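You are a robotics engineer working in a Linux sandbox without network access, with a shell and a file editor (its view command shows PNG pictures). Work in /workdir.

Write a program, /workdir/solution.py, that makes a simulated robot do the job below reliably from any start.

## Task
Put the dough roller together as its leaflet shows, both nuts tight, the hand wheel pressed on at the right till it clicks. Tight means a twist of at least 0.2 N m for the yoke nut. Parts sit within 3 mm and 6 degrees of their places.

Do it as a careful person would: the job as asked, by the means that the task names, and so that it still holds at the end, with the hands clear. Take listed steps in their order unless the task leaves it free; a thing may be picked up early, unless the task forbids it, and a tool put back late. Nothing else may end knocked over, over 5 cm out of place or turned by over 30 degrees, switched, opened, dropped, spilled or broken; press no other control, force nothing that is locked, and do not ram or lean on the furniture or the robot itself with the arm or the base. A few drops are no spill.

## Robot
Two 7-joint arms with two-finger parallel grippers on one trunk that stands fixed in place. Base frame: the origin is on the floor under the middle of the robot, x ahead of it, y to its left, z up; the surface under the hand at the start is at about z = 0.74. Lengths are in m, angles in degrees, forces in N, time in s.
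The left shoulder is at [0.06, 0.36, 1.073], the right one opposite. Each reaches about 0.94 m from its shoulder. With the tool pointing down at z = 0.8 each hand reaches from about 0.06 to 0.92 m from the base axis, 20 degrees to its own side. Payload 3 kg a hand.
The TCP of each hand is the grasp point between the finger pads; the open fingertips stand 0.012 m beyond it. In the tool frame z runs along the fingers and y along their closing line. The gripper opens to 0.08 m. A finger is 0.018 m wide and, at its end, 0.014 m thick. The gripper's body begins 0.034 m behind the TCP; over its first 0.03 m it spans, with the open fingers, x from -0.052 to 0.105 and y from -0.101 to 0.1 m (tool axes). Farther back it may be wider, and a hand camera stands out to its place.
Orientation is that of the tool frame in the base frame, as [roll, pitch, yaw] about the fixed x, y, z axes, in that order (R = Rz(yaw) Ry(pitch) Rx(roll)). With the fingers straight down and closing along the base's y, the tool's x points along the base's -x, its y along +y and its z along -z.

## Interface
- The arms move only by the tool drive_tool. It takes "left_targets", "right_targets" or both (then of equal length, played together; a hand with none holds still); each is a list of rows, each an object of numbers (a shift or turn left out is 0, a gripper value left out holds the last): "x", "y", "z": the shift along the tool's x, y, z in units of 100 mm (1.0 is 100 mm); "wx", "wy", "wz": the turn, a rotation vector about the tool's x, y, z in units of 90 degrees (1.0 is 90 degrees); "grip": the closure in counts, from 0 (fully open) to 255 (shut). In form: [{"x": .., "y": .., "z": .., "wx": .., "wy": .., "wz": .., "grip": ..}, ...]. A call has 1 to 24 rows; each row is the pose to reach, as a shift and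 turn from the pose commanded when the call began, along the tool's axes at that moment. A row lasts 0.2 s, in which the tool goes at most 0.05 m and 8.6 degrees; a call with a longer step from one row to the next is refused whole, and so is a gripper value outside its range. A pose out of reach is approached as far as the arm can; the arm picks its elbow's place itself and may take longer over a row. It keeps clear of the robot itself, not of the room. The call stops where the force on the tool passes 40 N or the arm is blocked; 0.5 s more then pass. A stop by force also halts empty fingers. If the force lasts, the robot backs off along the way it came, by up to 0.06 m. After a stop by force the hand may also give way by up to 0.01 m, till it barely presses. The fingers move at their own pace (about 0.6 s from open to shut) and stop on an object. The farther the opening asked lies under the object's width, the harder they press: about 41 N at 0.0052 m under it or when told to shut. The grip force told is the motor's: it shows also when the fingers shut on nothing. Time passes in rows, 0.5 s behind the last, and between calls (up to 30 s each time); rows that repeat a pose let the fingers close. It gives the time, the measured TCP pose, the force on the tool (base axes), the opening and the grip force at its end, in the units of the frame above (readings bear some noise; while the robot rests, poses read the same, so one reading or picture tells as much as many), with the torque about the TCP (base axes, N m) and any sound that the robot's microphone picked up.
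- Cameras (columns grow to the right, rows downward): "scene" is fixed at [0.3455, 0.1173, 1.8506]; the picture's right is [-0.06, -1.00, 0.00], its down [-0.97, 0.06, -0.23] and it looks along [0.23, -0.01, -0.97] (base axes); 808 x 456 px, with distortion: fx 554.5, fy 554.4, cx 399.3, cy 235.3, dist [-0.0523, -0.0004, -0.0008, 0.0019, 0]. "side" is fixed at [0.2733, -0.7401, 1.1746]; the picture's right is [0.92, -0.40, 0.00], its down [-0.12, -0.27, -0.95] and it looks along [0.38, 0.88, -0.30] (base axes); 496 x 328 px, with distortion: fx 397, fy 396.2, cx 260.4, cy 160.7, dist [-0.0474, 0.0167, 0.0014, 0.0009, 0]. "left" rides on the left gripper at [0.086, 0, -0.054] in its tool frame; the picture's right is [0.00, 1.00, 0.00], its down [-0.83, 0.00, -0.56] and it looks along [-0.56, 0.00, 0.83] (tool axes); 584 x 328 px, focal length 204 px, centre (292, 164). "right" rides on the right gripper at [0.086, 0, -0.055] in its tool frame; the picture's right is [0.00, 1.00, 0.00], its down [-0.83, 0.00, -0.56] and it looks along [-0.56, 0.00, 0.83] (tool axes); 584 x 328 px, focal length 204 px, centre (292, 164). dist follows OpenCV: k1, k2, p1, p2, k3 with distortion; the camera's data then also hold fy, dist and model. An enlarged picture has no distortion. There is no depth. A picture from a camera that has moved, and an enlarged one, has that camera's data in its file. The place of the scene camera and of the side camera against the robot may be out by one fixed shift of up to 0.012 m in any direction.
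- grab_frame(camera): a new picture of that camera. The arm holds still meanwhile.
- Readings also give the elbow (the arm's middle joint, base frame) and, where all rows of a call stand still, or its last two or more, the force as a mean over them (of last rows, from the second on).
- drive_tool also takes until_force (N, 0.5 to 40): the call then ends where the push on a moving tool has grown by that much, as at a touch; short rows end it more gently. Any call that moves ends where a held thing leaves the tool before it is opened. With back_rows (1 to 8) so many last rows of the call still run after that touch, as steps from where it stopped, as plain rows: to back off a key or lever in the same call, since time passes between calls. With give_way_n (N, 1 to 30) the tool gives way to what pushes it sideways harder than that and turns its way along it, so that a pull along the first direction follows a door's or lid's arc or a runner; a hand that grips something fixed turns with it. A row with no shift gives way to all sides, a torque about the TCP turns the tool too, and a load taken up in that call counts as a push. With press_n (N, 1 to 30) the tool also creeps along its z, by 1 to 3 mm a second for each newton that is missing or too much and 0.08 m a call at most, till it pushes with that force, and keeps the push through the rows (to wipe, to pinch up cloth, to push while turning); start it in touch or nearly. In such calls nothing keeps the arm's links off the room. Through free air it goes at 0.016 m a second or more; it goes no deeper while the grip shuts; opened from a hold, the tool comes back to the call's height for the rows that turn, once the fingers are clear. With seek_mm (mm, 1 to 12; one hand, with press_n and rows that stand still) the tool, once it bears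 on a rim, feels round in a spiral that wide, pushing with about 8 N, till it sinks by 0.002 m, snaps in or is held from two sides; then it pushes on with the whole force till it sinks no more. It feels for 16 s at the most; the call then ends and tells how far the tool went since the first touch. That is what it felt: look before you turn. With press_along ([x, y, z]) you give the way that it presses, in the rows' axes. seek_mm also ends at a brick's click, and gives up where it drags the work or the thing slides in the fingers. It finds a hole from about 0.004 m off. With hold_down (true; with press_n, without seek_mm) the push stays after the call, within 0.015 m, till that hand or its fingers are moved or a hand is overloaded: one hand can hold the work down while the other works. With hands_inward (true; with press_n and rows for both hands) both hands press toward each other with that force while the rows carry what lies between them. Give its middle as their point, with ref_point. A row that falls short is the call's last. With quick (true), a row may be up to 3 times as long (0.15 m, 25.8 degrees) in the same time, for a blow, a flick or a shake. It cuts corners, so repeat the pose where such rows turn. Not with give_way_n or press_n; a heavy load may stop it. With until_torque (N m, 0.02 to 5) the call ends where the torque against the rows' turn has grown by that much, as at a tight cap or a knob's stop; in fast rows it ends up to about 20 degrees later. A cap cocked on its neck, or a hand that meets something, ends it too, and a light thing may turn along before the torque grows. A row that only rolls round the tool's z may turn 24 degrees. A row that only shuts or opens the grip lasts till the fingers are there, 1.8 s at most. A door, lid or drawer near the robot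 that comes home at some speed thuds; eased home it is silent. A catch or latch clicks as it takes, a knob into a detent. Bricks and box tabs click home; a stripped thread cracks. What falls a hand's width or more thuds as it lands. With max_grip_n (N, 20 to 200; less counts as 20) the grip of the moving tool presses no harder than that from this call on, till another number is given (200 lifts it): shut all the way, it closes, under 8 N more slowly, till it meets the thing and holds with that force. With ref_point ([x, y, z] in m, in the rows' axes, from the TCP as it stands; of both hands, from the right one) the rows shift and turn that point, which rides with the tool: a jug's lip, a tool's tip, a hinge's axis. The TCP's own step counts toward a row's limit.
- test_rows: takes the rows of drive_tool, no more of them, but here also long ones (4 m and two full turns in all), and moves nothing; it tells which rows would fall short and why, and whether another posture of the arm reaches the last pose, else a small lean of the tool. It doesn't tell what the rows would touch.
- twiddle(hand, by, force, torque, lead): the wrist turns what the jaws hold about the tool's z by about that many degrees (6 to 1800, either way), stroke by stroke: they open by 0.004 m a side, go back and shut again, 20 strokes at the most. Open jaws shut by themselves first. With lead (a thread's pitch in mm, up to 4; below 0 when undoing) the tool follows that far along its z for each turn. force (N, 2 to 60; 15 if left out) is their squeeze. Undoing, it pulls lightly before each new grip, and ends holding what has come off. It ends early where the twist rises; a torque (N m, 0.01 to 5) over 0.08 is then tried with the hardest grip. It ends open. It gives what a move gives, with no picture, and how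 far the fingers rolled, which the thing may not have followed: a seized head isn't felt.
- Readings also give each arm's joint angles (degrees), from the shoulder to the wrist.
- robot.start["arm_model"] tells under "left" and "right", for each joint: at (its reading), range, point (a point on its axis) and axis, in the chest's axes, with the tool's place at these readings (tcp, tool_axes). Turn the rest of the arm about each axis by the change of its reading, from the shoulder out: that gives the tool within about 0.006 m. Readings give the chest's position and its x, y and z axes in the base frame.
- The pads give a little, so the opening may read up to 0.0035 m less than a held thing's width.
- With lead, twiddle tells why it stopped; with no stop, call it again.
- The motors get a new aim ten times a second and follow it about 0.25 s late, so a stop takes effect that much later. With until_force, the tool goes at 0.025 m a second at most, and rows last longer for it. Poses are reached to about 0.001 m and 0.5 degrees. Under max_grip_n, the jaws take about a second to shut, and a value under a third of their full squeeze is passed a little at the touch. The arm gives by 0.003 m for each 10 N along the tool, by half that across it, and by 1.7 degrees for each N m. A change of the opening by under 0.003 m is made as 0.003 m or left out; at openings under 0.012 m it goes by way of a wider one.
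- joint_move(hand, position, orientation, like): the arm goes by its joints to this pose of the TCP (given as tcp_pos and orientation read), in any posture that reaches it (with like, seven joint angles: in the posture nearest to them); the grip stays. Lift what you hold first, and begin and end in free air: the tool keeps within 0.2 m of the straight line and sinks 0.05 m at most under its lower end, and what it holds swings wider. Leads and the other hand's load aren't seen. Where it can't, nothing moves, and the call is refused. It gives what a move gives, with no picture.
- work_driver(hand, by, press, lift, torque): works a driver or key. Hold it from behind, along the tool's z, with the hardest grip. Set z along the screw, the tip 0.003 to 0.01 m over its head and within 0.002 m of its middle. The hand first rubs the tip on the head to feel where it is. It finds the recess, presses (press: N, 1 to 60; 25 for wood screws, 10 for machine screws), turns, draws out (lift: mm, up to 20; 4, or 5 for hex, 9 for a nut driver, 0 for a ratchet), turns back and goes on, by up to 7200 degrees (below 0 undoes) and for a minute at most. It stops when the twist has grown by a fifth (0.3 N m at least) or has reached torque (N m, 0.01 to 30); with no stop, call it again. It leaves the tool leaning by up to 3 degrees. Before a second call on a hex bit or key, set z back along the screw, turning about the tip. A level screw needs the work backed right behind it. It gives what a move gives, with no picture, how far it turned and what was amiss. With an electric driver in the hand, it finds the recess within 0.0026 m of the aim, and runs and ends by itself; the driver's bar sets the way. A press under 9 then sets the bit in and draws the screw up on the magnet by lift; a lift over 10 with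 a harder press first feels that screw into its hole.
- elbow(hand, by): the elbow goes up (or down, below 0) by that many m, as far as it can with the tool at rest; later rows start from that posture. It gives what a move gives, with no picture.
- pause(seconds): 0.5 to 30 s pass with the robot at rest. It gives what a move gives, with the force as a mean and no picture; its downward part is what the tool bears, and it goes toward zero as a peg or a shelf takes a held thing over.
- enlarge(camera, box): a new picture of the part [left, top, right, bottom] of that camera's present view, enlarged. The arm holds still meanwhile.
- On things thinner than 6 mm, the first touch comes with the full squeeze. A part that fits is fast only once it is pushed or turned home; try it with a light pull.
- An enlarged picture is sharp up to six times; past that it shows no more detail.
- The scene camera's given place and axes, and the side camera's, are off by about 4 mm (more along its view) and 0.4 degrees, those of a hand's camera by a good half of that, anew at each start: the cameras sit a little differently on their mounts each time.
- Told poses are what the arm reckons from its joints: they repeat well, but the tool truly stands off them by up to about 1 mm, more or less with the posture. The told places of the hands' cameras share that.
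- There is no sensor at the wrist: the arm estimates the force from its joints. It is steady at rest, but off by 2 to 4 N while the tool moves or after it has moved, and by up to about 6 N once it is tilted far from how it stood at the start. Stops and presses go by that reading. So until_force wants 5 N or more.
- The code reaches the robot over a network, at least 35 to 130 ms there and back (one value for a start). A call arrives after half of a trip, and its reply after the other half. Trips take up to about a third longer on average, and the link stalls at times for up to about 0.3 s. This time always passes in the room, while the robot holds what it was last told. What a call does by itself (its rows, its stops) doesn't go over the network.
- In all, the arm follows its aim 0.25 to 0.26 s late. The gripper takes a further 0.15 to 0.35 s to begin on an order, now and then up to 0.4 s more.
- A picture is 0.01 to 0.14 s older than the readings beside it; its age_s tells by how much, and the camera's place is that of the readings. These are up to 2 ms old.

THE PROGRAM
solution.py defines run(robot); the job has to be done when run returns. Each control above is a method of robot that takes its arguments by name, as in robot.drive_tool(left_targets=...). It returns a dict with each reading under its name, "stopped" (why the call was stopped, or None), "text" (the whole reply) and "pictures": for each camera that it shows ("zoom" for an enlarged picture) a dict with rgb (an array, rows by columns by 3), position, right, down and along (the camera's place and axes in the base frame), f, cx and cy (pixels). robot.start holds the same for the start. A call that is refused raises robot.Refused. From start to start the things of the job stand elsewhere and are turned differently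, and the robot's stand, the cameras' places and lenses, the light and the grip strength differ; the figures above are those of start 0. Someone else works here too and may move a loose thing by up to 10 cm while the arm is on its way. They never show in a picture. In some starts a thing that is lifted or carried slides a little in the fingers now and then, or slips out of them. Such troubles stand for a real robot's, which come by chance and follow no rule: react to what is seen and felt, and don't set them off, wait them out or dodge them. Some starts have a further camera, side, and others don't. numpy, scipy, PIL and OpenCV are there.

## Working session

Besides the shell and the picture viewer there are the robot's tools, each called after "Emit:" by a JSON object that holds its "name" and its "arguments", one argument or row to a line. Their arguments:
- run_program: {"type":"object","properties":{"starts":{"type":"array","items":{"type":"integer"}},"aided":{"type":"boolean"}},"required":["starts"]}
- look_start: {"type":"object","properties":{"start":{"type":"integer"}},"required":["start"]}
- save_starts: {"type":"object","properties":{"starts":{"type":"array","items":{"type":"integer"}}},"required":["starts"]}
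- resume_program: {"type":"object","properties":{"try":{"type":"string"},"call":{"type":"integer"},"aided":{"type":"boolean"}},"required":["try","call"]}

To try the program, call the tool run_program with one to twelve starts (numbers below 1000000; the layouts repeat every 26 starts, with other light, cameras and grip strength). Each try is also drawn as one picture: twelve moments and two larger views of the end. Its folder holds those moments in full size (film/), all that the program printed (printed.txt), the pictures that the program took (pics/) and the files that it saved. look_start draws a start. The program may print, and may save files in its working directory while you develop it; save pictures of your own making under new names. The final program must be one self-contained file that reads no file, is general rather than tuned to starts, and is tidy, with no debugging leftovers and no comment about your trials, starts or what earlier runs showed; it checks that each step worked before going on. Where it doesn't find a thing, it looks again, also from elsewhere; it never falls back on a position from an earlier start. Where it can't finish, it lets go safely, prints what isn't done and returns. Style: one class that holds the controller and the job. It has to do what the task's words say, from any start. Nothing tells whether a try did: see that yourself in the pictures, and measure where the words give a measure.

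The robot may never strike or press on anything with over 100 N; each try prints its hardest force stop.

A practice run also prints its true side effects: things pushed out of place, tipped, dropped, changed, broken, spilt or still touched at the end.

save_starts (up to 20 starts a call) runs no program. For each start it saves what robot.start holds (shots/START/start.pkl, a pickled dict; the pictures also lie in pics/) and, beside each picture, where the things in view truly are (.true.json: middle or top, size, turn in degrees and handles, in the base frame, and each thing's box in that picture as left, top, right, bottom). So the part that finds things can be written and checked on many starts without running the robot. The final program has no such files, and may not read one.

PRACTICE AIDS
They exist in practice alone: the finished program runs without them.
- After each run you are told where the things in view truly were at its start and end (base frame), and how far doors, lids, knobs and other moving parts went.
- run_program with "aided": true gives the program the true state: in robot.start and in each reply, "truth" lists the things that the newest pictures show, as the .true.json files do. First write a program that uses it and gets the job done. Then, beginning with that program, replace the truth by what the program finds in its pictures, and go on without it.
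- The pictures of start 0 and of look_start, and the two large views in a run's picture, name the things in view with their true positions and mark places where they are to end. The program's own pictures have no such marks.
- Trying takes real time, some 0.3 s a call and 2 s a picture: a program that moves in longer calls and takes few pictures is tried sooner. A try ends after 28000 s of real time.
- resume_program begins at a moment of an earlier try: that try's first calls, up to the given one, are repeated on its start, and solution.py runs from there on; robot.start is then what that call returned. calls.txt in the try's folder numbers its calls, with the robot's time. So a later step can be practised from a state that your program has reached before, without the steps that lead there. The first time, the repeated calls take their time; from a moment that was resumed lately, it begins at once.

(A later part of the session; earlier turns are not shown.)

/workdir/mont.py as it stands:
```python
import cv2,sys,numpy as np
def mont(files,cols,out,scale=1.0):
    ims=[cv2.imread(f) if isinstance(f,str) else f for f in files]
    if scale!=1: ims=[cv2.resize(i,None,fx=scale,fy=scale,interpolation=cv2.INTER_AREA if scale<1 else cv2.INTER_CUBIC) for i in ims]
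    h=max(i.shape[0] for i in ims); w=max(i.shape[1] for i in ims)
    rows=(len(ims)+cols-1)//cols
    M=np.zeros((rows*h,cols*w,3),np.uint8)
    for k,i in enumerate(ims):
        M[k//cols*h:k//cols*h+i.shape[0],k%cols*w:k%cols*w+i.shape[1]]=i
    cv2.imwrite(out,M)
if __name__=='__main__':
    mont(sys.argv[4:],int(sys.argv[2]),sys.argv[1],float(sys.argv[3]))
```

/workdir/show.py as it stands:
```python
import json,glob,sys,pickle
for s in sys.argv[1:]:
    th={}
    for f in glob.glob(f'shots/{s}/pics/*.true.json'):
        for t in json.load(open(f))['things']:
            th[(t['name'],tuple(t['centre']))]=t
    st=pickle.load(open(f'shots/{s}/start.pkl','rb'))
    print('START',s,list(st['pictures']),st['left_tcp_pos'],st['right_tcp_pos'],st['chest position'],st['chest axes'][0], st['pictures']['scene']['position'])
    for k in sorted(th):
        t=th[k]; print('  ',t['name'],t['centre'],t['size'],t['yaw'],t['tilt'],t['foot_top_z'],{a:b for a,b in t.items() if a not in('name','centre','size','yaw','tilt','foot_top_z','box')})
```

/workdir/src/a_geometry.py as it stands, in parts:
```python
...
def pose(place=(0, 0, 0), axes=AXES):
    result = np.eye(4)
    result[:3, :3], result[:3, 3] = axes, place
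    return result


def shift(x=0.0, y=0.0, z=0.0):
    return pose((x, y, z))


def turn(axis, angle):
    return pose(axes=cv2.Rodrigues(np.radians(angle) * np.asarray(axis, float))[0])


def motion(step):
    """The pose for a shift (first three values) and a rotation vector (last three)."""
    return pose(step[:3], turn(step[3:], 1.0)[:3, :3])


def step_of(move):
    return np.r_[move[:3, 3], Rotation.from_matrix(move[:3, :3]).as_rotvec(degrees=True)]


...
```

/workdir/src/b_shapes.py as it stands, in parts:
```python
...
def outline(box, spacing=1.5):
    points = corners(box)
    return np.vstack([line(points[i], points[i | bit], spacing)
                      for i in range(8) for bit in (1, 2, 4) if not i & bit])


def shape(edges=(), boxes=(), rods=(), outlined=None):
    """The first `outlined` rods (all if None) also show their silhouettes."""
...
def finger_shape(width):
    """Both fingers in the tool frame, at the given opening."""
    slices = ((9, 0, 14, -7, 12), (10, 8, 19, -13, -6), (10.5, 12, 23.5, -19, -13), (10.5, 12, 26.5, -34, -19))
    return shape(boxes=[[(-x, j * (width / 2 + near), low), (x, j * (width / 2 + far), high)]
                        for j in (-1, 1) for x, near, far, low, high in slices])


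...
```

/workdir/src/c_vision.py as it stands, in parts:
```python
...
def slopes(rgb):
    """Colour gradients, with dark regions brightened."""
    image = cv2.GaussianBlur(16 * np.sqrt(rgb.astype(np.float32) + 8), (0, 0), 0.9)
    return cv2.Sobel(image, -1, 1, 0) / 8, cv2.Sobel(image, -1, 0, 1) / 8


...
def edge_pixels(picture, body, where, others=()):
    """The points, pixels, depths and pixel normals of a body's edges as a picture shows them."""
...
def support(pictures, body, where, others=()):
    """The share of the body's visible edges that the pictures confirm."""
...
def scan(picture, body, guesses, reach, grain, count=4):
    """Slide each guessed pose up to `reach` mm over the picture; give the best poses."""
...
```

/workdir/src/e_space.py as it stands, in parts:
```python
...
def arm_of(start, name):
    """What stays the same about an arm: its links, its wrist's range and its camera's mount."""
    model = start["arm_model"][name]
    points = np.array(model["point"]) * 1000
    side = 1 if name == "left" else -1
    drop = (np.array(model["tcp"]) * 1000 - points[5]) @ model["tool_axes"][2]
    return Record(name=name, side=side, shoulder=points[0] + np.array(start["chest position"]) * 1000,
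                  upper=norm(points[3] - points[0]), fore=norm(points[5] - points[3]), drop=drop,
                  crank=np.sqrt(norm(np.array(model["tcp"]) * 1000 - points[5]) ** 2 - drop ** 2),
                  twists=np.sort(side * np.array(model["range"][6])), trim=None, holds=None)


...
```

View /workdir/start0/pics/000_scene.png

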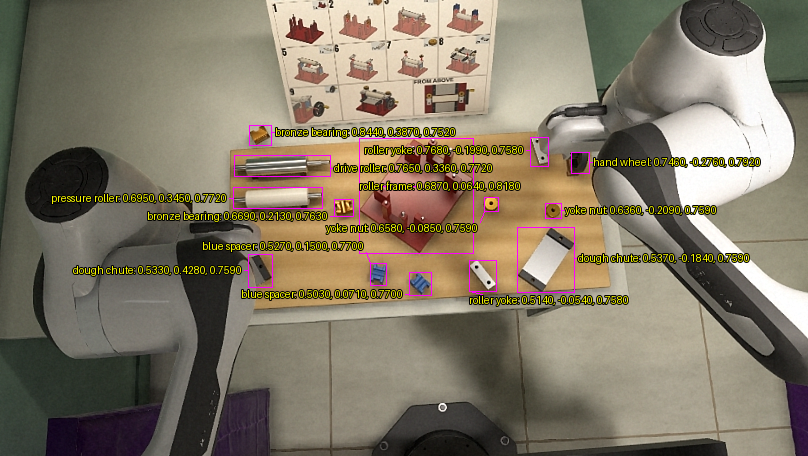

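```bash
cd /workdir && python3 show.py 0 4; ls v; cat ex4.py; ls runs/006_start4 runs/006_start4/pics | head -50
```

```text
START 0 ['scene', 'right', 'left', 'side'] [0.5065, 0.3783, 1.1471] [0.6122, -0.1696, 1.1544] [0.0001, 0.0001, 1.0729] [1.0, 0.0004, 0.0] [0.3455 0.1173 1.8506]
   blue spacer [0.503, 0.071, 0.77] [0.024, 0.034, 0.037] 132.0 0 [0.752, 0.789] {}
   blue spacer [0.527, 0.15, 0.77] [0.024, 0.034, 0.037] -107.0 0 [0.752, 0.789] {}
   bronze bearing [0.669, 0.213, 0.763] [0.024, 0.034, 0.022] -171.0 0 [0.752, 0.774] {}
   bronze bearing [0.844, 0.387, 0.752] [0.024, 0.034, 0.022] -153.0 90 [0.74, 0.764] {}
   dough chute [0.533, 0.428, 0.759] [0.118, 0.056, 0.014] 118.0 0 [0.752, 0.766] {}
   dough chute [0.537, -0.184, 0.759] [0.118, 0.056, 0.014] -40.0 0 [0.752, 0.766] {}
   drive roller [0.765, 0.336, 0.772] [0.036, 0.036, 0.198] 0.0 90 [0.754, 0.79] {}
   hand wheel [0.746, -0.276, 0.792] [0.08, 0.08, 0.043] 180.0 90 [0.751, 0.833] {}
   pressure roller [0.695, 0.345, 0.772] [0.036, 0.036, 0.18] 0.0 90 [0.754, 0.79] {}
   roller frame [0.687, 0.064, 0.818] [0.19, 0.15, 0.132] 141.0 0 [0.752, 0.884] {}
   roller yoke [0.514, -0.054, 0.758] [0.02, 0.06, 0.012] 123.0 0 [0.752, 0.764] {}
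   roller yoke [0.768, -0.199, 0.758] [0.02, 0.06, 0.012] -80.0 0 [0.752, 0.764] {}
   yoke nut [0.636, -0.209, 0.759] [0.028, 0.028, 0.014] -163.0 0 [0.752, 0.766] {}
   yoke nut [0.658, -0.085, 0.759] [0.028, 0.028, 0.014] -29.0 0 [0.752, 0.766] {}
START 4 ['scene', 'right', 'left', 'side'] [0.5737, 0.3349, 1.0811] [0.4708, -0.2073, 1.1691] [-0.0, -0.0, 1.073] [1.0, 0.0, 0.0] [0.6234 0.3918 1.8539]
   blue spacer [0.779, 0.151, 0.77] [0.024, 0.034, 0.037] -111.0 0 [0.752, 0.789] {}
   blue spacer [0.894, 0.378, 0.752] [0.024, 0.034, 0.037] 176.0 90 [0.74, 0.764] {}
   bronze bearing [0.608, 0.141, 0.763] [0.024, 0.034, 0.022] 97.0 0 [0.752, 0.774] {}
   bronze bearing [0.8, 0.333, 0.763] [0.024, 0.034, 0.022] -163.0 0 [0.752, 0.774] {}
   dough chute [0.403, -0.064, 0.759] [0.118, 0.056, 0.014] -135.0 0 [0.752, 0.766] {}
   dough chute [0.728, 0.262, 0.759] [0.118, 0.056, 0.014] -135.0 0 [0.752, 0.766] {}
   drive roller [0.92, 0.121, 0.772] [0.036, 0.036, 0.198] -45.0 90 [0.754, 0.79] {}
   hand wheel [0.473, -0.299, 0.792] [0.08, 0.08, 0.043] 135.0 90 [0.751, 0.833] {}
   pressure roller [0.877, 0.177, 0.772] [0.036, 0.036, 0.18] -45.0 90 [0.754, 0.79] {}
   roller frame [0.687, -0.014, 0.818] [0.19, 0.15, 0.132] -60.0 0 [0.752, 0.884] {}
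   roller yoke [0.453, 0.057, 0.758] [0.02, 0.06, 0.012] 108.0 0 [0.752, 0.764] {}
   roller yoke [0.532, -0.238, 0.758] [0.02, 0.06, 0.012] 115.0 0 [0.752, 0.764] {}
   yoke nut [0.416, -0.134, 0.759] [0.028, 0.028, 0.014] -109.0 0 [0.752, 0.766] {}
   yoke nut [0.522, -0.04, 0.759] [0.028, 0.028, 0.014] -20.0 0 [0.752, 0.766] {}
a.png
b.png
c.png
d.png
e.png
def run(robot):
    e=Ex(robot); T={t['name']:t for t in robot.start['truth']}
    truth=list(robot.start['truth'])
    def wide(cam):
        r=e.call('grab_frame',camera=cam); truth.extend(r.get('truth',[])); e.keep('wide',r['pictures'][cam],cam if cam!='scene' else None)
    for c in('scene','left','right'): e.keep('start',robot.start['pictures'][c],c if c!='scene' else None)
    e.move('right',[0.33,-0.42,1.17],down(0)); e.move('left',[0.33,0.42,1.17],down(0))
    r=e.call('enlarge',camera='scene',box=[0,0,808,456]); e.keep('scene',r['pictures']['zoom']); truth.extend(r['truth'])
    wide('left'); wide('right')
    T={t['name']:t for t in truth}; d=T['drive roller']; yaw=round(d['yaw']/45)*45; RB=rot([0,0,1],yaw); B=np.array(d['centre'])-RB@[0.12,0.266,0.02]
    cur='left'
    for lat in(0.27,0,-0.27):
        c=B+RB@[-0.10,lat,0.33]
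        h='left' if c[1]>0 else 'right'
        if h!=cur: e.move(cur,[0.33,0.42,1.17],down(0)); cur=h
        s=np.array([0.06,0.36 if h=='left' else -0.36]); dd=c[:2]-s; L=np.linalg.norm(dd); c[:2]=s+dd/L*np.clip(L,0.27,0.62)
        e.move(h,c+RB@[0.085,0,-0.04],RB@rot([0,1,0],12)@down(0))
        wide(h)
        for bk in(-0.1,0.06,0.2):
            e.zoom(h,B+RB@[bk,lat,0.01],0.11,'tile')
    pickle.dump((e.pics,truth,B,yaw),open('survey.pkl','wb'))
runs/006_start4:
calls.txt
film
film.png
pics
printed.txt
solution.py
survey.pkl

runs/006_start4/pics:
000_left.json
000_left.png
000_right.json
000_right.png
000_scene.json
000_scene.png
000_side.json
000_side.png
003_zoom.json
003_zoom.png
004_left.json
004_left.png
005_right.json
005_right.png
008_left.json
008_left.png
009_zoom.json
009_zoom.png
010_zoom.json
010_zoom.png
011_zoom.json
011_zoom.png
013_left.json
013_left.png
014_zoom.json
014_zoom.png
015_zoom.json
015_zoom.png
016_zoom.json
016_zoom.png
020_right.json
020_right.png
021_zoom.json
021_zoom.png
022_zoom.json
022_zoom.png
023_zoom.json
023_zoom.png
```

```bash
cd /workdir && cat pm.py; python3 - <<'E'
import pickle,cv2
from mont import mont
P=pickle.load(open('runs/003_start0/pics.pkl','rb'))
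mont([P[i]['rgb'][...,::-1] for i in (2,8,15,18,21,24,30,33,36,39,41,43)],3,'v/a.png',0.8)
P,tr,B,yaw=pickle.load(open('runs/006_start7/survey.pkl','rb'))
print([(p['tag'],p['rgb'].shape,round(p['f'])) for p in P])
mont([cv2.resize(P[i]['rgb'][...,::-1],(584,328)) for i in (0,1,2,6,7,8,9,10,11,12,13,14)],3,'v/b.png',0.8)
E
ls runs/002_start0/pics | head -30
```

```text
import pickle,sys,cv2
from mont import mont
def pm(pk,idx,cols,out,scale=1):
    P=pickle.load(open(pk,'rb')); ims=[]
    for i in idx:
        im=P[i]['rgb'][:,:,::-1].copy(); cv2.putText(im,f"{i} {P[i]['tag']}",(3,14),0,0.5,(0,255,255),1); ims.append(im)
    mont(ims,cols,out,scale)
if __name__=='__main__':
    pm(sys.argv[1],eval(sys.argv[2]),int(sys.argv[3]),sys.argv[4],float(sys.argv[5]) if len(sys.argv)>5 else 1)
[('start', (456, 808, 3), 519), ('start', (328, 584, 3), 204), ('start', (328, 584, 3), 204), ('scene', (455, 808, 3), 493), ('wide', (328, 584, 3), 204), ('wide', (328, 584, 3), 204), ('wide', (328, 584, 3), 204), ('tile', (328, 584, 3), 506), ('tile', (328, 584, 3), 593), ('tile', (328, 584, 3), 670), ('wide', (328, 584, 3), 204), ('tile', (328, 584, 3), 475), ('tile', (328, 584, 3), 566), ('tile', (328, 584, 3), 644), ('wide', (328, 584, 3), 204), ('tile', (328, 584, 3), 477), ('tile', (328, 584, 3), 568), ('tile', (328, 584, 3), 649)]
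000_left.json
000_left.png
000_right.json
000_right.png
000_scene.json
000_scene.png
000_side.json
000_side.png
001_zoom.json
001_zoom.png
002_zoom.json
002_zoom.png
003_zoom.json
003_zoom.png
004_zoom.json
004_zoom.png
005_zoom.json
005_zoom.png
006_zoom.json
006_zoom.png
007_zoom.json
007_zoom.png
008_zoom.json
008_zoom.png
```

View /workdir/v/a.png

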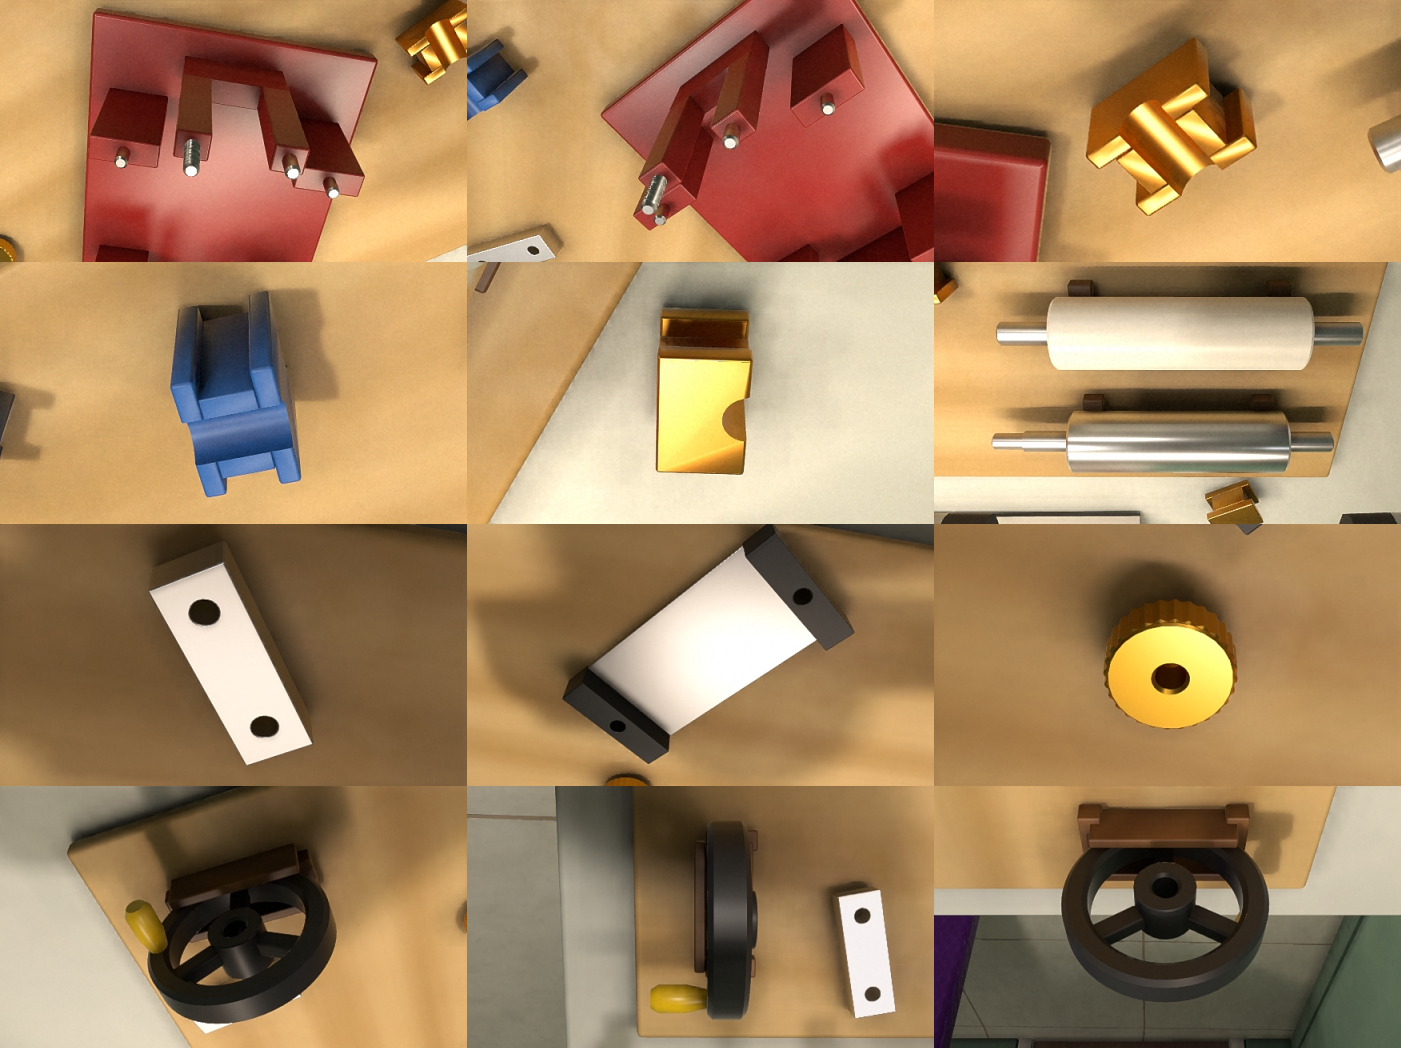

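View /workdir/v/b.png

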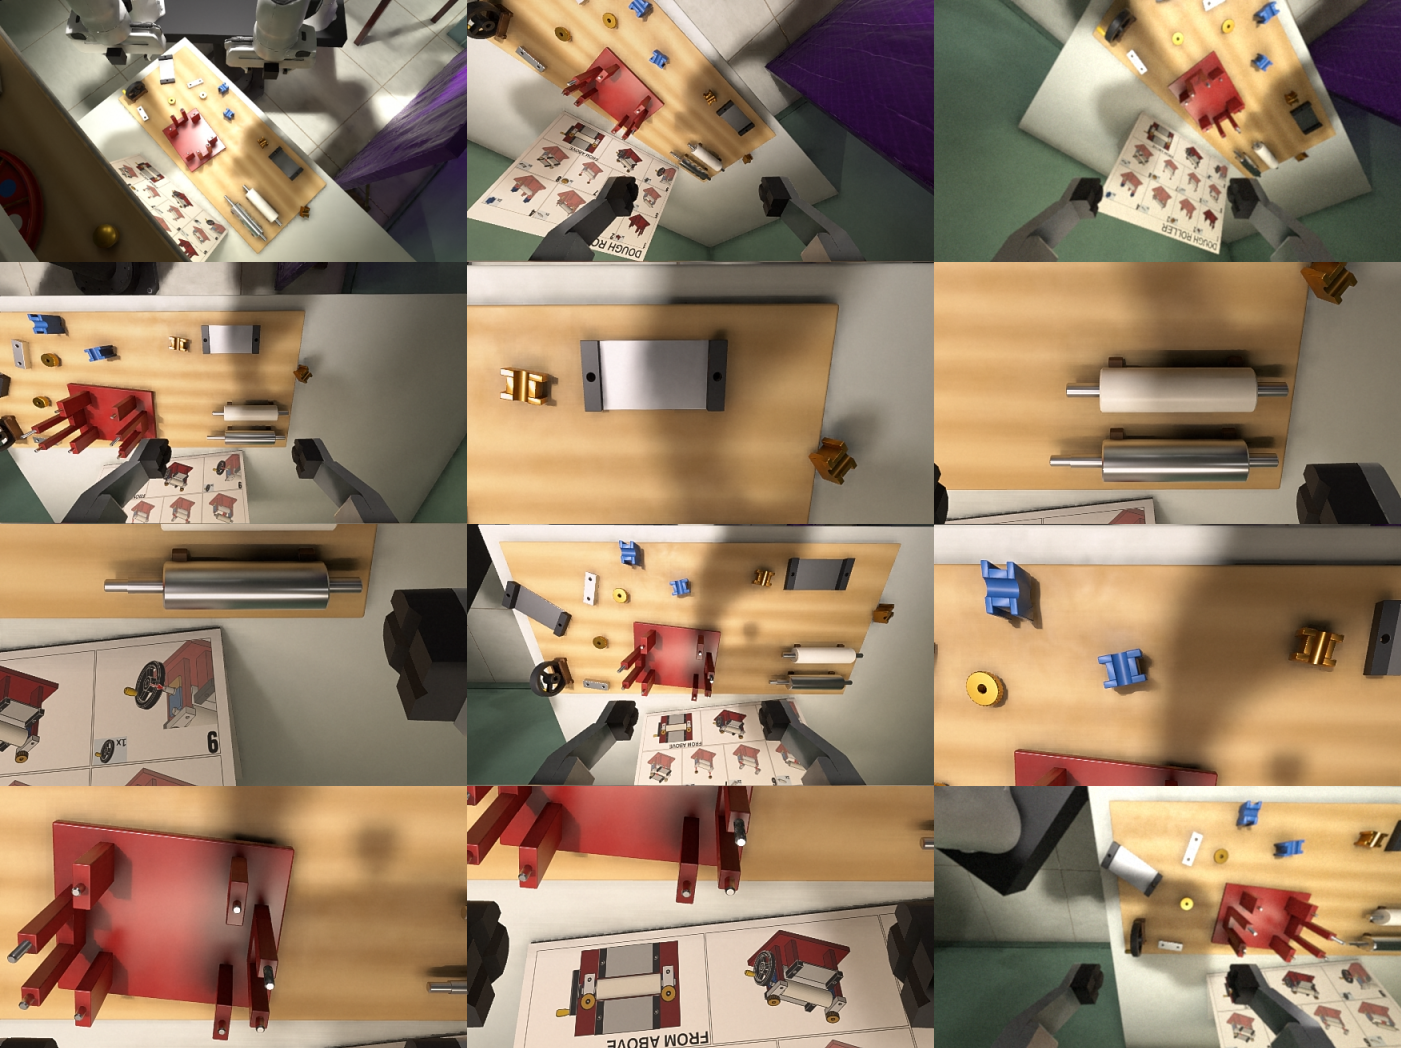

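```bash
cd /workdir && cat > dev.py <<'E'
import glob,pickle,time,json,sys
for _f in sorted(glob.glob('/workdir/src/[a-e]*_*.py')): exec(compile(open(_f).read(),_f,'exec'))
from mont import mont
np.set_printoptions(precision=2,suppress=True,linewidth=200)
def mkpic(d,trim=SAME):
    view=pose(np.array(d['position'])*1000,np.array([d['right'],d['down'],d['along']]).T)
    u,_,vt=np.linalg.svd(view[:3,:3]); view[:3,:3]=u@vt
    fingers=[]
    if 'tool' in d: fingers=[(finger_shape(d['width']*1000),pose(d['tool'][0]*1000,d['tool'][1]))]
    return Record(rgb=d['rgb'],view=view@trim,f=d['f'],centre=np.array([d['cx'],d['cy']])-0.5,slopes=slopes(d['rgb']),fingers=fingers)
def draw(pic,items,scale=1,others=()):
    im=cv2.resize(pic.rgb[...,::-1],None,fx=scale,fy=scale,interpolation=cv2.INTER_CUBIC).copy()
    for k,(body,where) in enumerate(items):
        _,px,_,_=edge_pixels(pic,body,where,[*others,*pic.fingers])
        for u,v in (px+0.5)*scale-0.5:
            if 0<=u<im.shape[1]-1 and 0<=v<im.shape[0]-1: im[int(round(v)),int(round(u))]=[(0,255,0),(255,255,0),(255,0,255)][k%3]
    return im
KN={'roller frame':FRAME,'bronze bearing':BEARING,'drive roller':DRIVE,'blue spacer':SPACER,'pressure roller':PRESSURE,'roller yoke':YOKE,'yoke nut':NUT,'dough chute':CHUTE,'hand wheel':WHEEL}
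def brief(T):
    return '(%.1f %.1f %.1f | %s)'%(*T[:3,3],' '.join('%.1f'%a for a in Rotation.from_matrix(T[:3,:3]).as_euler('xyz',degrees=True)))
E
cat > t_v1.py <<'E'
from dev import *
P=pickle.load(open('runs/003_start0/pics.pkl','rb'))
pics=[mkpic(p) for p in P]
F=shift(687,64,752)@turn(Z,141)
t=time.time()
F2=fit(pics[:15],FRAME.shape,F,[3,3,1,.3,.3,3],camera_slack=np.array([3,3,4,.3,.3,.3]),reaches=(6,3,1.5,.8))
print(time.time()-t,brief(F2),support(pics[:15],FRAME.shape,F2), support(pics[:15],FRAME.shape,F2@turn(Z,180)))
trim=inv(mkpic(P[0]).view)@pics[0].view; print('trim',step_of(trim))
pics=[mkpic(p,trim) for p in P]
ims=[draw(pics[i],[(FRAME.shape,F2)]) for i in (2,8)]
for kind_,idx,T in [(BEARING,(15,16,17),shift(669,213,763)@turn(Z,-171)),(SPACER,(18,19,20),shift(503,71,770.3)@turn(Z,132)),(DRIVE,(24,25,26),shift(765,345,772)@turn(Z,-90)),(PRESSURE,(24,25,26),shift(695,345,772)@turn(Z,-90)),
   (YOKE,(30,31,32),shift(514,-54,758)@turn(Z,123)),(CHUTE,(33,34,35),shift(537,-184,759)@turn(Z,-40)),(NUT,(36,37,38),shift(658,-85,759)),(WHEEL,(39,40,41,42,43),shift(746,-266,792)@turn(Z,-90))]:
    print(kind_.name)
    for i in idx:
        t=time.time()
        g=scan(pics[i],kind_.shape,[shift(5,-7)@T@turn(Z,a) for a in range(-20,21,5)],15,0.7,count=1)[0]; t1=time.time()-t
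        W=fit([pics[i]],kind_.shape,g,[3,3,.3,.3,.3,5])
        print('  ',i,brief(g),brief(W),'%.2f'%support([pics[i]],kind_.shape,W),'%.2f %.2f'%(t1,time.time()-t-t1))
    W=fit([pics[i] for i in idx],kind_.shape,W,[3,3,3,3,3,5]); print('  all',brief(W))
    ims.append(draw(pics[i],[(kind_.shape,W)]))
mont(ims,3,'v/a.png')
E
python3 t_v1.py
```

```text
0.39840030670166016 (686.5 63.6 751.1 | 0.0 -0.1 140.6) 0.7173144192144921 0.6897341099668863
trim [ 0.05  0.18 -2.46 -0.08 -0.03  0.14]
bearing
   15 (667.8 213.7 763.0 | 0.0 0.0 -171.0) (668.2 213.0 762.8 | 0.0 0.0 -171.4) 0.72 0.01 0.01
   16 (667.9 213.6 763.0 | 0.0 0.0 -171.0) (668.2 213.1 763.0 | 0.0 -0.0 -171.4) 0.85 0.01 0.01
   17 (669.2 213.2 763.0 | 0.0 0.0 -171.0) (668.9 212.7 762.9 | 0.0 -0.0 -171.9) 0.71 0.01 0.01
  all (668.7 212.7 762.2 | 0.4 0.1 -171.6)
spacer
   18 (501.3 75.0 770.3 | 0.0 0.0 137.0) (500.2 73.6 770.3 | 0.0 -0.0 132.2) 0.64 0.01 0.01
   19 (513.3 77.2 770.3 | 0.0 0.0 152.0) (513.3 77.2 770.3 | 0.0 0.0 152.0) 0.00 0.01 0.00
   20 (513.8 78.7 770.3 | 0.0 0.0 152.0) (513.6 77.7 770.3 | 0.0 0.0 152.0) 0.16 0.01 0.01
  all (514.6 77.0 767.9 | -0.9 2.0 157.3)
drive roller
   24 (763.6 344.9 772.0 | 0.0 0.0 -90.0) (763.6 345.8 772.0 | -0.0 0.0 -90.1) 0.56 0.04 0.01
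   25 (763.6 344.9 772.0 | 0.0 0.0 -90.0) (763.7 346.2 772.0 | 0.0 0.0 -90.1) 0.81 0.04 0.01
   26 (764.3 345.0 772.0 | 0.0 0.0 -90.0) (764.0 344.1 771.9 | -0.0 -0.0 -90.1) 0.61 0.04 0.01
  all (764.4 344.8 770.8 | -0.0 -0.2 -90.2)
pressure roller
   24 (693.8 344.9 772.0 | 0.0 0.0 -90.0) (694.0 345.5 771.9 | 0.0 0.0 -90.0) 0.68 0.03 0.01
   25 (718.0 353.3 772.0 | 0.0 0.0 -90.0) (718.9 354.9 772.0 | -0.0 0.0 -89.8) 0.29 0.03 0.00
   26 (694.5 345.7 772.0 | 0.0 0.0 -90.0) (694.3 345.9 772.0 | 0.0 0.0 -89.9) 0.64 0.03 0.01
  all (694.3 345.4 771.2 | 0.0 0.1 -89.9)
yoke
   30 (515.2 -53.8 758.0 | 0.0 0.0 123.0) (514.7 -53.8 758.0 | -0.0 -0.1 123.3) 0.45 0.01 0.01
   31 (515.5 -53.1 758.0 | 0.0 0.0 123.0) (515.8 -53.7 758.1 | -0.0 -0.0 123.1) 0.63 0.01 0.00
   32 (514.8 -50.8 758.0 | 0.0 0.0 123.0) (513.9 -52.0 758.0 | 0.0 -0.0 122.0) 0.49 0.01 0.01
  all (514.2 -53.5 760.8 | -0.5 -1.4 122.8)
chute
   33 (536.0 -180.7 759.0 | 0.0 0.0 -40.0) (537.9 -181.3 759.1 | 0.2 0.1 -39.3) 0.31 0.02 0.01
   34 (537.4 -181.1 759.0 | 0.0 0.0 -40.0) (538.1 -181.4 759.3 | -0.0 -0.0 -39.5) 0.36 0.02 0.01
   35 (538.5 -180.8 759.0 | 0.0 0.0 -40.0) (536.3 -179.8 759.1 | 0.0 0.1 -40.0) 0.27 0.02 0.01
  all (537.3 -181.3 760.2 | 1.7 1.9 -39.8)
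nut
   36 (662.9 -108.3 759.0 | 0.0 0.0 -15.0) (662.9 -108.3 759.0 | 0.0 0.0 -15.0) 0.00 0.01 0.00
   37 (650.4 -110.0 759.0 | 0.0 0.0 -10.0) (650.4 -110.0 759.0 | 0.0 0.0 -10.0) 0.00 0.01 0.00
   38 (664.5 -115.0 759.0 | 0.0 0.0 -10.0) (664.5 -115.0 759.0 | 0.0 0.0 -10.0) 0.00 0.01 0.00
  all (664.5 -115.0 759.0 | 0.0 0.0 -10.0)
hand wheel
   39 (747.6 -261.7 792.0 | 0.0 0.0 -90.0) (747.7 -263.2 792.1 | -0.0 -0.2 -92.7) 0.29 0.02 0.01
   40 (746.8 -265.4 792.0 | 0.0 0.0 -90.0) (742.9 -266.5 792.0 | 0.0 0.1 -90.0) 0.60 0.02 0.01
   41 (747.4 -264.6 792.0 | 0.0 0.0 -90.0) (743.4 -266.1 792.0 | 0.0 0.2 -89.9) 0.58 0.02 0.01
   42 (746.9 -267.9 792.0 | 0.0 0.0 -85.0) (746.7 -267.7 792.1 | 0.0 0.1 -87.3) 0.27 0.02 0.01
   43 (746.8 -270.6 792.0 | 0.0 0.0 -85.0) (747.1 -270.2 792.2 | 0.0 0.1 -85.0) 0.29 0.02 0.01
  all (747.1 -268.6 793.4 | -0.0 -0.6 -84.7)
```

View /workdir/v/a.png

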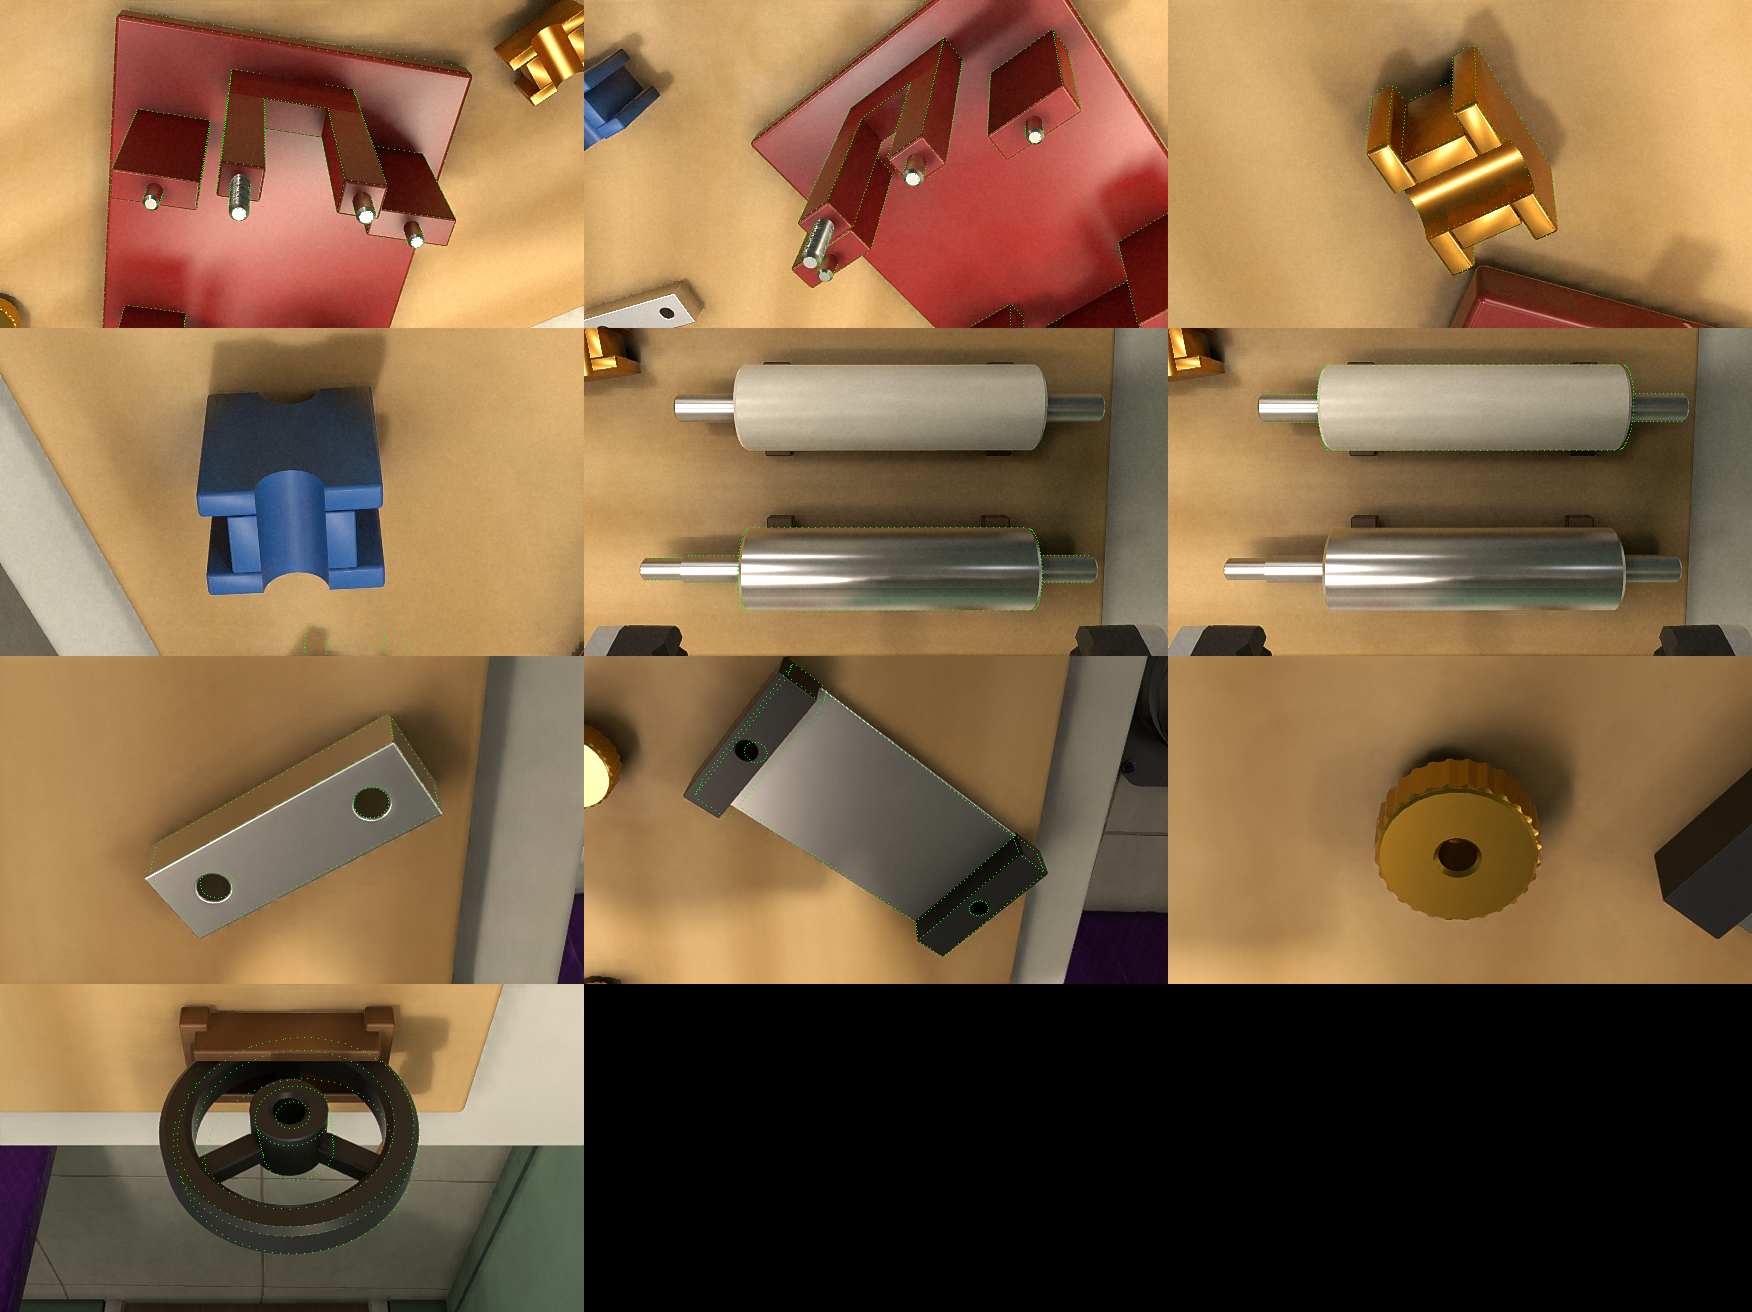

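```bash
cd /workdir && cat ex1.py; cat ex3.py; cat runs/005_start0/printed.txt | cut -c1-220 | head -50
```

```text
def run(robot):
    e=Ex(robot)
    F=np.array([0.687,0.064,0.81])
    r=e.move('right',[0.35,-0.5,1.15],down(0),verbose=True); print(r['text']); print(r.keys())
    for az,el in [(-30,56),(-30,85),(-75,56),(20,56),(-120,60)]:
        e.view('left',F,0.30,az,el,verbose=True)
        e.zoom('left',F,0.12,'frame')
        R=rot([0,0,1],141)
        for sx in(-1,1): e.zoom('left',F+R@[0.075*sx,0,0.03],0.055,'pillar')
    e.move('left',[0.6,0.3,1.05],down(0))
    for name,X in [('bearing',[0.669,0.213,0.763]),('spacer',[0.527,0.15,0.77])]:
      for az,el,d in [(-30,56,0.24),(-30,88,0.2),(-110,56,0.24)]:
        e.view('left',X,d,az,el); e.zoom('left',X,0.025,name)
    X=[0.844,0.387,0.752]
    for az,el,d in [(-60,56,0.24),(0,70,0.22),(40,50,0.24)]:
        e.view('left',X,d,az,el); e.zoom('left',X,0.025,'bearing_side')
    X=[0.73,0.34,0.772]
    for az,el,d in [(0,56,0.24),(0,88,0.22),(60,56,0.24)]:
        e.view('left',X,d,az,el); e.zoom('left',X,0.07,'rollers');e.zoom('left',[0.765,0.26,0.772],0.025,'stub')
    r=e.call('test_rows',left_targets=[dict(x=-3.0),dict(x=-6.0)]); print(r)
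    e.move('left',[0.35,0.55,1.15],down(0))
    e.move('right',[0.5,-0.25,1.05],down(0))
    for name,X,rad in [('yoke',[0.514,-0.054,0.758],0.035),('chute',[0.537,-0.184,0.759],0.06),('nut',[0.636,-0.209,0.759],0.02)]:
      for az,el,d in [(10,56,0.22),(10,88,0.2),(90,56,0.22)]:
        e.view('right',X,d,az,el); e.zoom('right',X,rad,name)
    X=[0.746,-0.276,0.792]
    for az,el,d in [(70,50,0.26),(0,56,0.24),(0,88,0.22),(-70,50,0.24),(-90,35,0.24)]:
        e.view('right',X,d,az,el); e.zoom('right',X,0.055,'wheel')
    e.save()
def run(robot):
    e=Ex(robot)
    e.move('right',[0.32,-0.42,1.2],down(0),verbose=True); print(e.last['right_joint angles'])
    p,R=e.pose('left')
    def test(P,Rr):
        d=R.T@(np.array(P)-p)*10; w=Ro.from_matrix(R.T@Rr).as_rotvec(degrees=True)/90
        return e.call('test_rows',left_targets=[dict(zip(['x','y','z','wx','wy','wz'],map(float,[*d,*w])))])['text']
    for z in(0.77,0.9,1.0):
        for x in (0.82,0.84,0.86,0.88): print(z,x,test([x,0.36,z],down(0)))
        for x in (0.22,0.26,0.30): print(z,x,test([x,0.36,z],down(0)))
    for x in (0.92,0.94,0.96,0.98): print('lean30',x,test([x,0.36,0.77],rot([0,1,0],-30)@down(0)))
    F=np.array([0.687,0.064,0.752]); RF=rot([0,0,1],140.5)
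    e.move('left',F+RF@[0.125,0.0,0.2],down(-39.5),verbose=True,grip=255)
    e.move('left',F+RF@[0.11,0.019,0.105],down(-39.5),verbose=True)
    e.call('pause',seconds=1)
    for k in range(12):
        r=e.move('left',F+RF@[0.092-0.002*k,0.019,0.105],down(-39.5)); print(RF.T@(e.pose('left')[0]-F),RF.T@r['left_wrist_force'],r['left_torque'])
    e.move('left',F+RF@[0.125,0.0,0.2],down(-39.5),verbose=True,grip=0)
    X=np.array([0.765,0.345,0.775])
    e.move('left',X+[0,0,0.15],down(90),verbose=True); e.move('left',X,down(90),verbose=True,grip=60); print(e.call('pause',seconds=1)['left_wrist_force']); e.grip('left',255)
    e.move('left',X+[0,0,0.05],down(90),verbose=True); r=e.call('pause',seconds=1); print(r['left_wrist_force'],r['left_torque'])
    e.zoom('left',e.pose('left')[0],0.08,'held')
    e.move('left',X+[0,0,0.001],down(90),verbose=True); e.grip('left',60); e.move('left',X+[0,0,0.05],down(90),verbose=True)
    e.save()
move right [ 0.32 -0.42  1.2 ] -> [ 0.3197 -0.4204  1.1988] aerr 0.37 F [0.7, 1.0, 0.2] T [-0.01, 0.0, -0.04] w 0.08 None [] ["right joints allow a turn about the tool's z of: [200.0, -270.0]"]
[3.1, -55.1, -10.2, 144.1, -8.1, 90.3, -3.0]
0.77 0.82 every row is in reach
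0.77 0.84 every row is in reach
0.77 0.86 every row is in reach
0.77 0.88 left hand would fall short: row 1 (row 1: the arm is stretched; short by 0.024 m and 0.0 degrees; no clear posture reaches the last pose from here; it does with the tool turned by [0.0, -30.0, 0.0] degrees abou
0.77 0.22 left hand would fall short: row 1 (row 1: joint 4 at its end (1 is at the shoulder); short by 0.16 m and 0.0 degrees; no clear posture reaches the last pose from here; it does with the tool turned by [0.0, 30.0
0.77 0.26 left hand would fall short: row 1 (row 1: joint 4 at its end (1 is at the shoulder); short by 0.109 m and 0.0 degrees; no clear posture reaches the last pose from here; it does with the tool turned by [-11.0, 1
0.77 0.3 every row is in reach
0.9 0.82 every row is in reach
0.9 0.84 every row is in reach
0.9 0.86 every row is in reach
0.9 0.88 left hand would fall short: row 1 (row 1: the arm is stretched; short by 0.016 m and 0.0 degrees; no clear posture reaches the last pose from here; it does with the tool turned by [21.0, -21.0, 0.0] degrees abou
0.9 0.22 left hand would fall short: row 1 (row 1: the arm would meet the robot's body; short by 0.102 m and 0.0 degrees; another posture of the arm reaches the last pose)
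0.9 0.26 left hand would fall short: row 1 (row 1: the arm would meet the robot's body; short by 0.072 m and 0.0 degrees; another posture of the arm reaches the last pose)
0.9 0.3 left hand would fall short: row 1 (row 1: joint 2, 4 at its end (1 is at the shoulder); short by 0.018 m and 0.0 degrees; another posture of the arm reaches the last pose)
1.0 0.82 every row is in reach
1.0 0.84 every row is in reach
1.0 0.86 left hand would fall short: row 1 (row 1: the arm is stretched; short by 0.006 m and 0.0 degrees; no clear posture reaches the last pose from here; it does with the tool turned by [21.0, -21.0, 0.0] degrees abou
1.0 0.88 left hand would fall short: row 1 (row 1: the arm is stretched; short by 0.029 m and 0.0 degrees; no clear posture reaches the last pose from here; it does with the tool turned by [0.0, -30.0, 0.0] degrees about
1.0 0.22 left hand would fall short: row 1 (row 1: the arm would meet the robot's body; short by 0.052 m and 0.0 degrees; no clear posture reaches the last pose from here; it does with the tool turned by [-21.0, 21.0, 0.
1.0 0.26 left hand would fall short: row 1 (row 1: the arm would meet the robot's body; short by 0.021 m and 0.0 degrees; no clear posture reaches the last pose from here; it does with the tool turned by [-11.0, 11.0, 0.
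1.0 0.3 every row is in reach
lean30 0.92 every row is in reach
lean30 0.94 every row is in reach
lean30 0.96 left hand would fall short: row 1 (row 1: the arm is stretched; short by 0.025 m and 1.0 degrees; no clear posture reaches the last pose from here)
lean30 0.98 left hand would fall short: row 1 (row 1: the arm is stretched; short by 0.049 m and 2.0 degrees; no clear posture reaches the last pose from here)
move left [0.5905 0.1435 0.952 ] -> [0.5901 0.1431 0.9526] aerr 0.32 F [-0.1, 1.1, 0.2] T [-0.1, -0.01, 0.06] w 0.0 None [] ["left joints allow a turn about the tool's z of: [200.0, -140.0]"]
move left [0.59   0.1193 0.857 ] -> [0.5907 0.1195 0.8576] aerr 0.35 F [0.8, 0.3, 0.3] T [0.08, -0.01, 0.08] w 0.0 None [] ["left joints allow a turn about the tool's z of: [230.0, -170.0]"]
[0.0908 0.0187 0.1046] [-0.4359 -0.1001  0.4   ] [0.08, 0.03, 0.14]
[0.0906 0.019  0.105 ] [ 1.3347  0.5819 -0.4   ] [0.02, -0.18, 0.02]
[0.0901 0.0188 0.1047] [8.977  0.2722 2.4   ] [-0.15, -0.08, 0.08]
move left [0.6086 0.104  0.857 ] -> [0.6055 0.1068 0.8566] aerr 0.46 F [-16.2, 13.6, 3.8] T [-0.23, -0.11, 0.06] w 0.0 None [] ["left joints allow a turn about the tool's z of: [230.0, -170.0]"]
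[0.0901 0.0188 0.1046] [21.151  -0.1896  3.8   ] [-0.23, -0.11, 0.06]
[0.0846 0.0194 0.1048] [22.226   2.1221  4.1   ] [0.14, -0.28, 0.16]
[0.0819 0.0188 0.1044] [20.2824  2.5934  2.8   ] [0.05, -0.1, 0.13]
[0.0807 0.0191 0.1047] [22.8527  1.9908  2.9   ] [-0.03, -0.09, 0.11]
[0.0774 0.0191 0.1048] [21.0686  1.168   3.8   ] [-0.01, -0.04, 0.17]
[0.0751 0.0193 0.1048] [18.8434  1.6664  2.4   ] [0.1, -0.05, 0.08]
[0.075  0.0193 0.1049] [21.054   3.2295  1.4   ] [0.13, -0.1, 0.06]
[0.0717 0.0187 0.1054] [19.175   1.4214  1.6   ] [0.02, 0.14, 0.13]
[0.0701 0.0189 0.1056] [21.0415  0.8865  4.1   ] [-0.08, 0.15, 0.07]
move left [0.5905 0.1435 0.952 ] -> [0.5957 0.1395 0.9536] aerr 0.73 F [1.2, 0.1, 0.4] T [-0.06, 0.06, 0.19] w 0.08 None [] ["left joints allow a turn about the tool's z of: [200.0, -140.0]"]
move left [0.765 0.345 0.925] -> [0.7655 0.3445 0.9242] aerr 0.10 F [-0.5, 0.8, 1.0] T [0.04, 0.0, -0.01] w 0.08 None [] ["left joints allow a turn about the tool's z of: [320.0, -40.0]"]
move left [0.765 0.345 0.775] -> [0.7653 0.3456 0.7756] aerr 0.20 F [-0.3, 0.1, 0.9] T [0.02, -0.02, 0.11] w 0.061 None [] ["left joints allow a turn about the tool's z of: [330.0, -50.0]"]
[-0.3, 0.1, 0.8]
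grip left 255 0.0352 41.1 [-0.2, 0.1, 0.8] 29.2 ["left joints allow a turn about the tool's z of: [330.0, -50.0]"]
move left [0.765 0.345 0.825] -> [0.7642 0.3455 0.8246] aerr 0.30 F [0.0, 0.9, -3.0] T [0.0, -0.02, 0.07] w 0.0352 None [] ["left joints allow a turn about the tool's z of: [330.0, -50.0]"]
[-0.4, 0.1, -3.0] [0.09, -0.08, 0.08]
move left [0.765 0.345 0.776] -> [0.7649 0.345  0.7756] aerr 0.22 F [-0.1, 0.2, -3.1] T [0.03, -0.05, 0.08] w 0.0354 None [] ["left joints allow a turn about the tool's z of: [330.0, -50.0]"]
```

```bash
cd /workdir && cat > t_v2.py <<'E'
from dev import *
P=pickle.load(open('runs/003_start0/pics.pkl','rb'))
pics=[mkpic(p) for p in P]
W=shift(746,-266,792)@turn(Z,-90)
cs=np.array([3,3,4,.3,.3,.3])
# right camera trim from yoke+wheel
Y0=shift(514,-54,758)@turn(Z,123)
Y1=fit(pics[30:33],YOKE.shape,Y0,[1,1,.1,.1,.1,2],camera_slack=cs,reaches=(5,3,1.5,.8))
trim=inv(mkpic(P[30]).view)@pics[30].view; print(step_of(trim),brief(Y1),support(pics[30:33],YOKE.shape,Y1))
pics=[mkpic(p,trim) for p in P]
W=fit(pics[39:44],WHEEL.shape,W,[2,2,.5,0,1,2],reaches=(4,3,1.5,.8)); print(brief(W),[round(support([p],WHEEL.shape,W),2) for p in pics[39:44]])
h=shape([arc((31,0,33),0,3.5)],rods=[((9,0,33),0,5.5,21)])
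best=max((support(pics[39:42],h,W@turn(X,a)@shift(z=dz)),a,dz) for a in range(-180,180,2) for dz in np.arange(-4,5,.5)); print(best)
cr=[[(-14,-33,-40),(-8,33,-18)],[(8,-33,-40),(14,33,-18)]]
c=shape([outline(b) for b in cr],cr)
ims=[draw(pics[i],[(WHEEL.shape,W),(h,W@turn(X,best[1])@shift(z=best[2])),(c,W)],1.3) for i in range(39,44)]
D=shift(764.4,344.8,771)@turn(Z,-90)
ch=[[(i*38,j*13,-20),(i*50,j*23,-8)] for i,j in SIGNS]
c=shape([outline(b) for b in ch],ch)
ims.append(draw(mkpic(P[28],motion(np.array([0.05,0.18,-2.46,-0.08,-0.03,0.14]))),[(DRIVE.shape,D),(c,D)],1.3))
mont(ims,2,'v/a.png')
E
python3 t_v2.py
```

```text
[ 1.   -0.62  5.6   0.07 -0.11 -0.04] (513.9 -53.2 758.0 | 0.0 -0.0 123.2) 0.8491578768881075
(745.6 -265.7 792.2 | -0.1 0.0 -89.7) [np.float64(0.28), np.float64(0.63), np.float64(0.66), np.float64(0.56), np.float64(0.49)]
(np.float64(0.40919166907076404), -92, np.float64(2.0))
```

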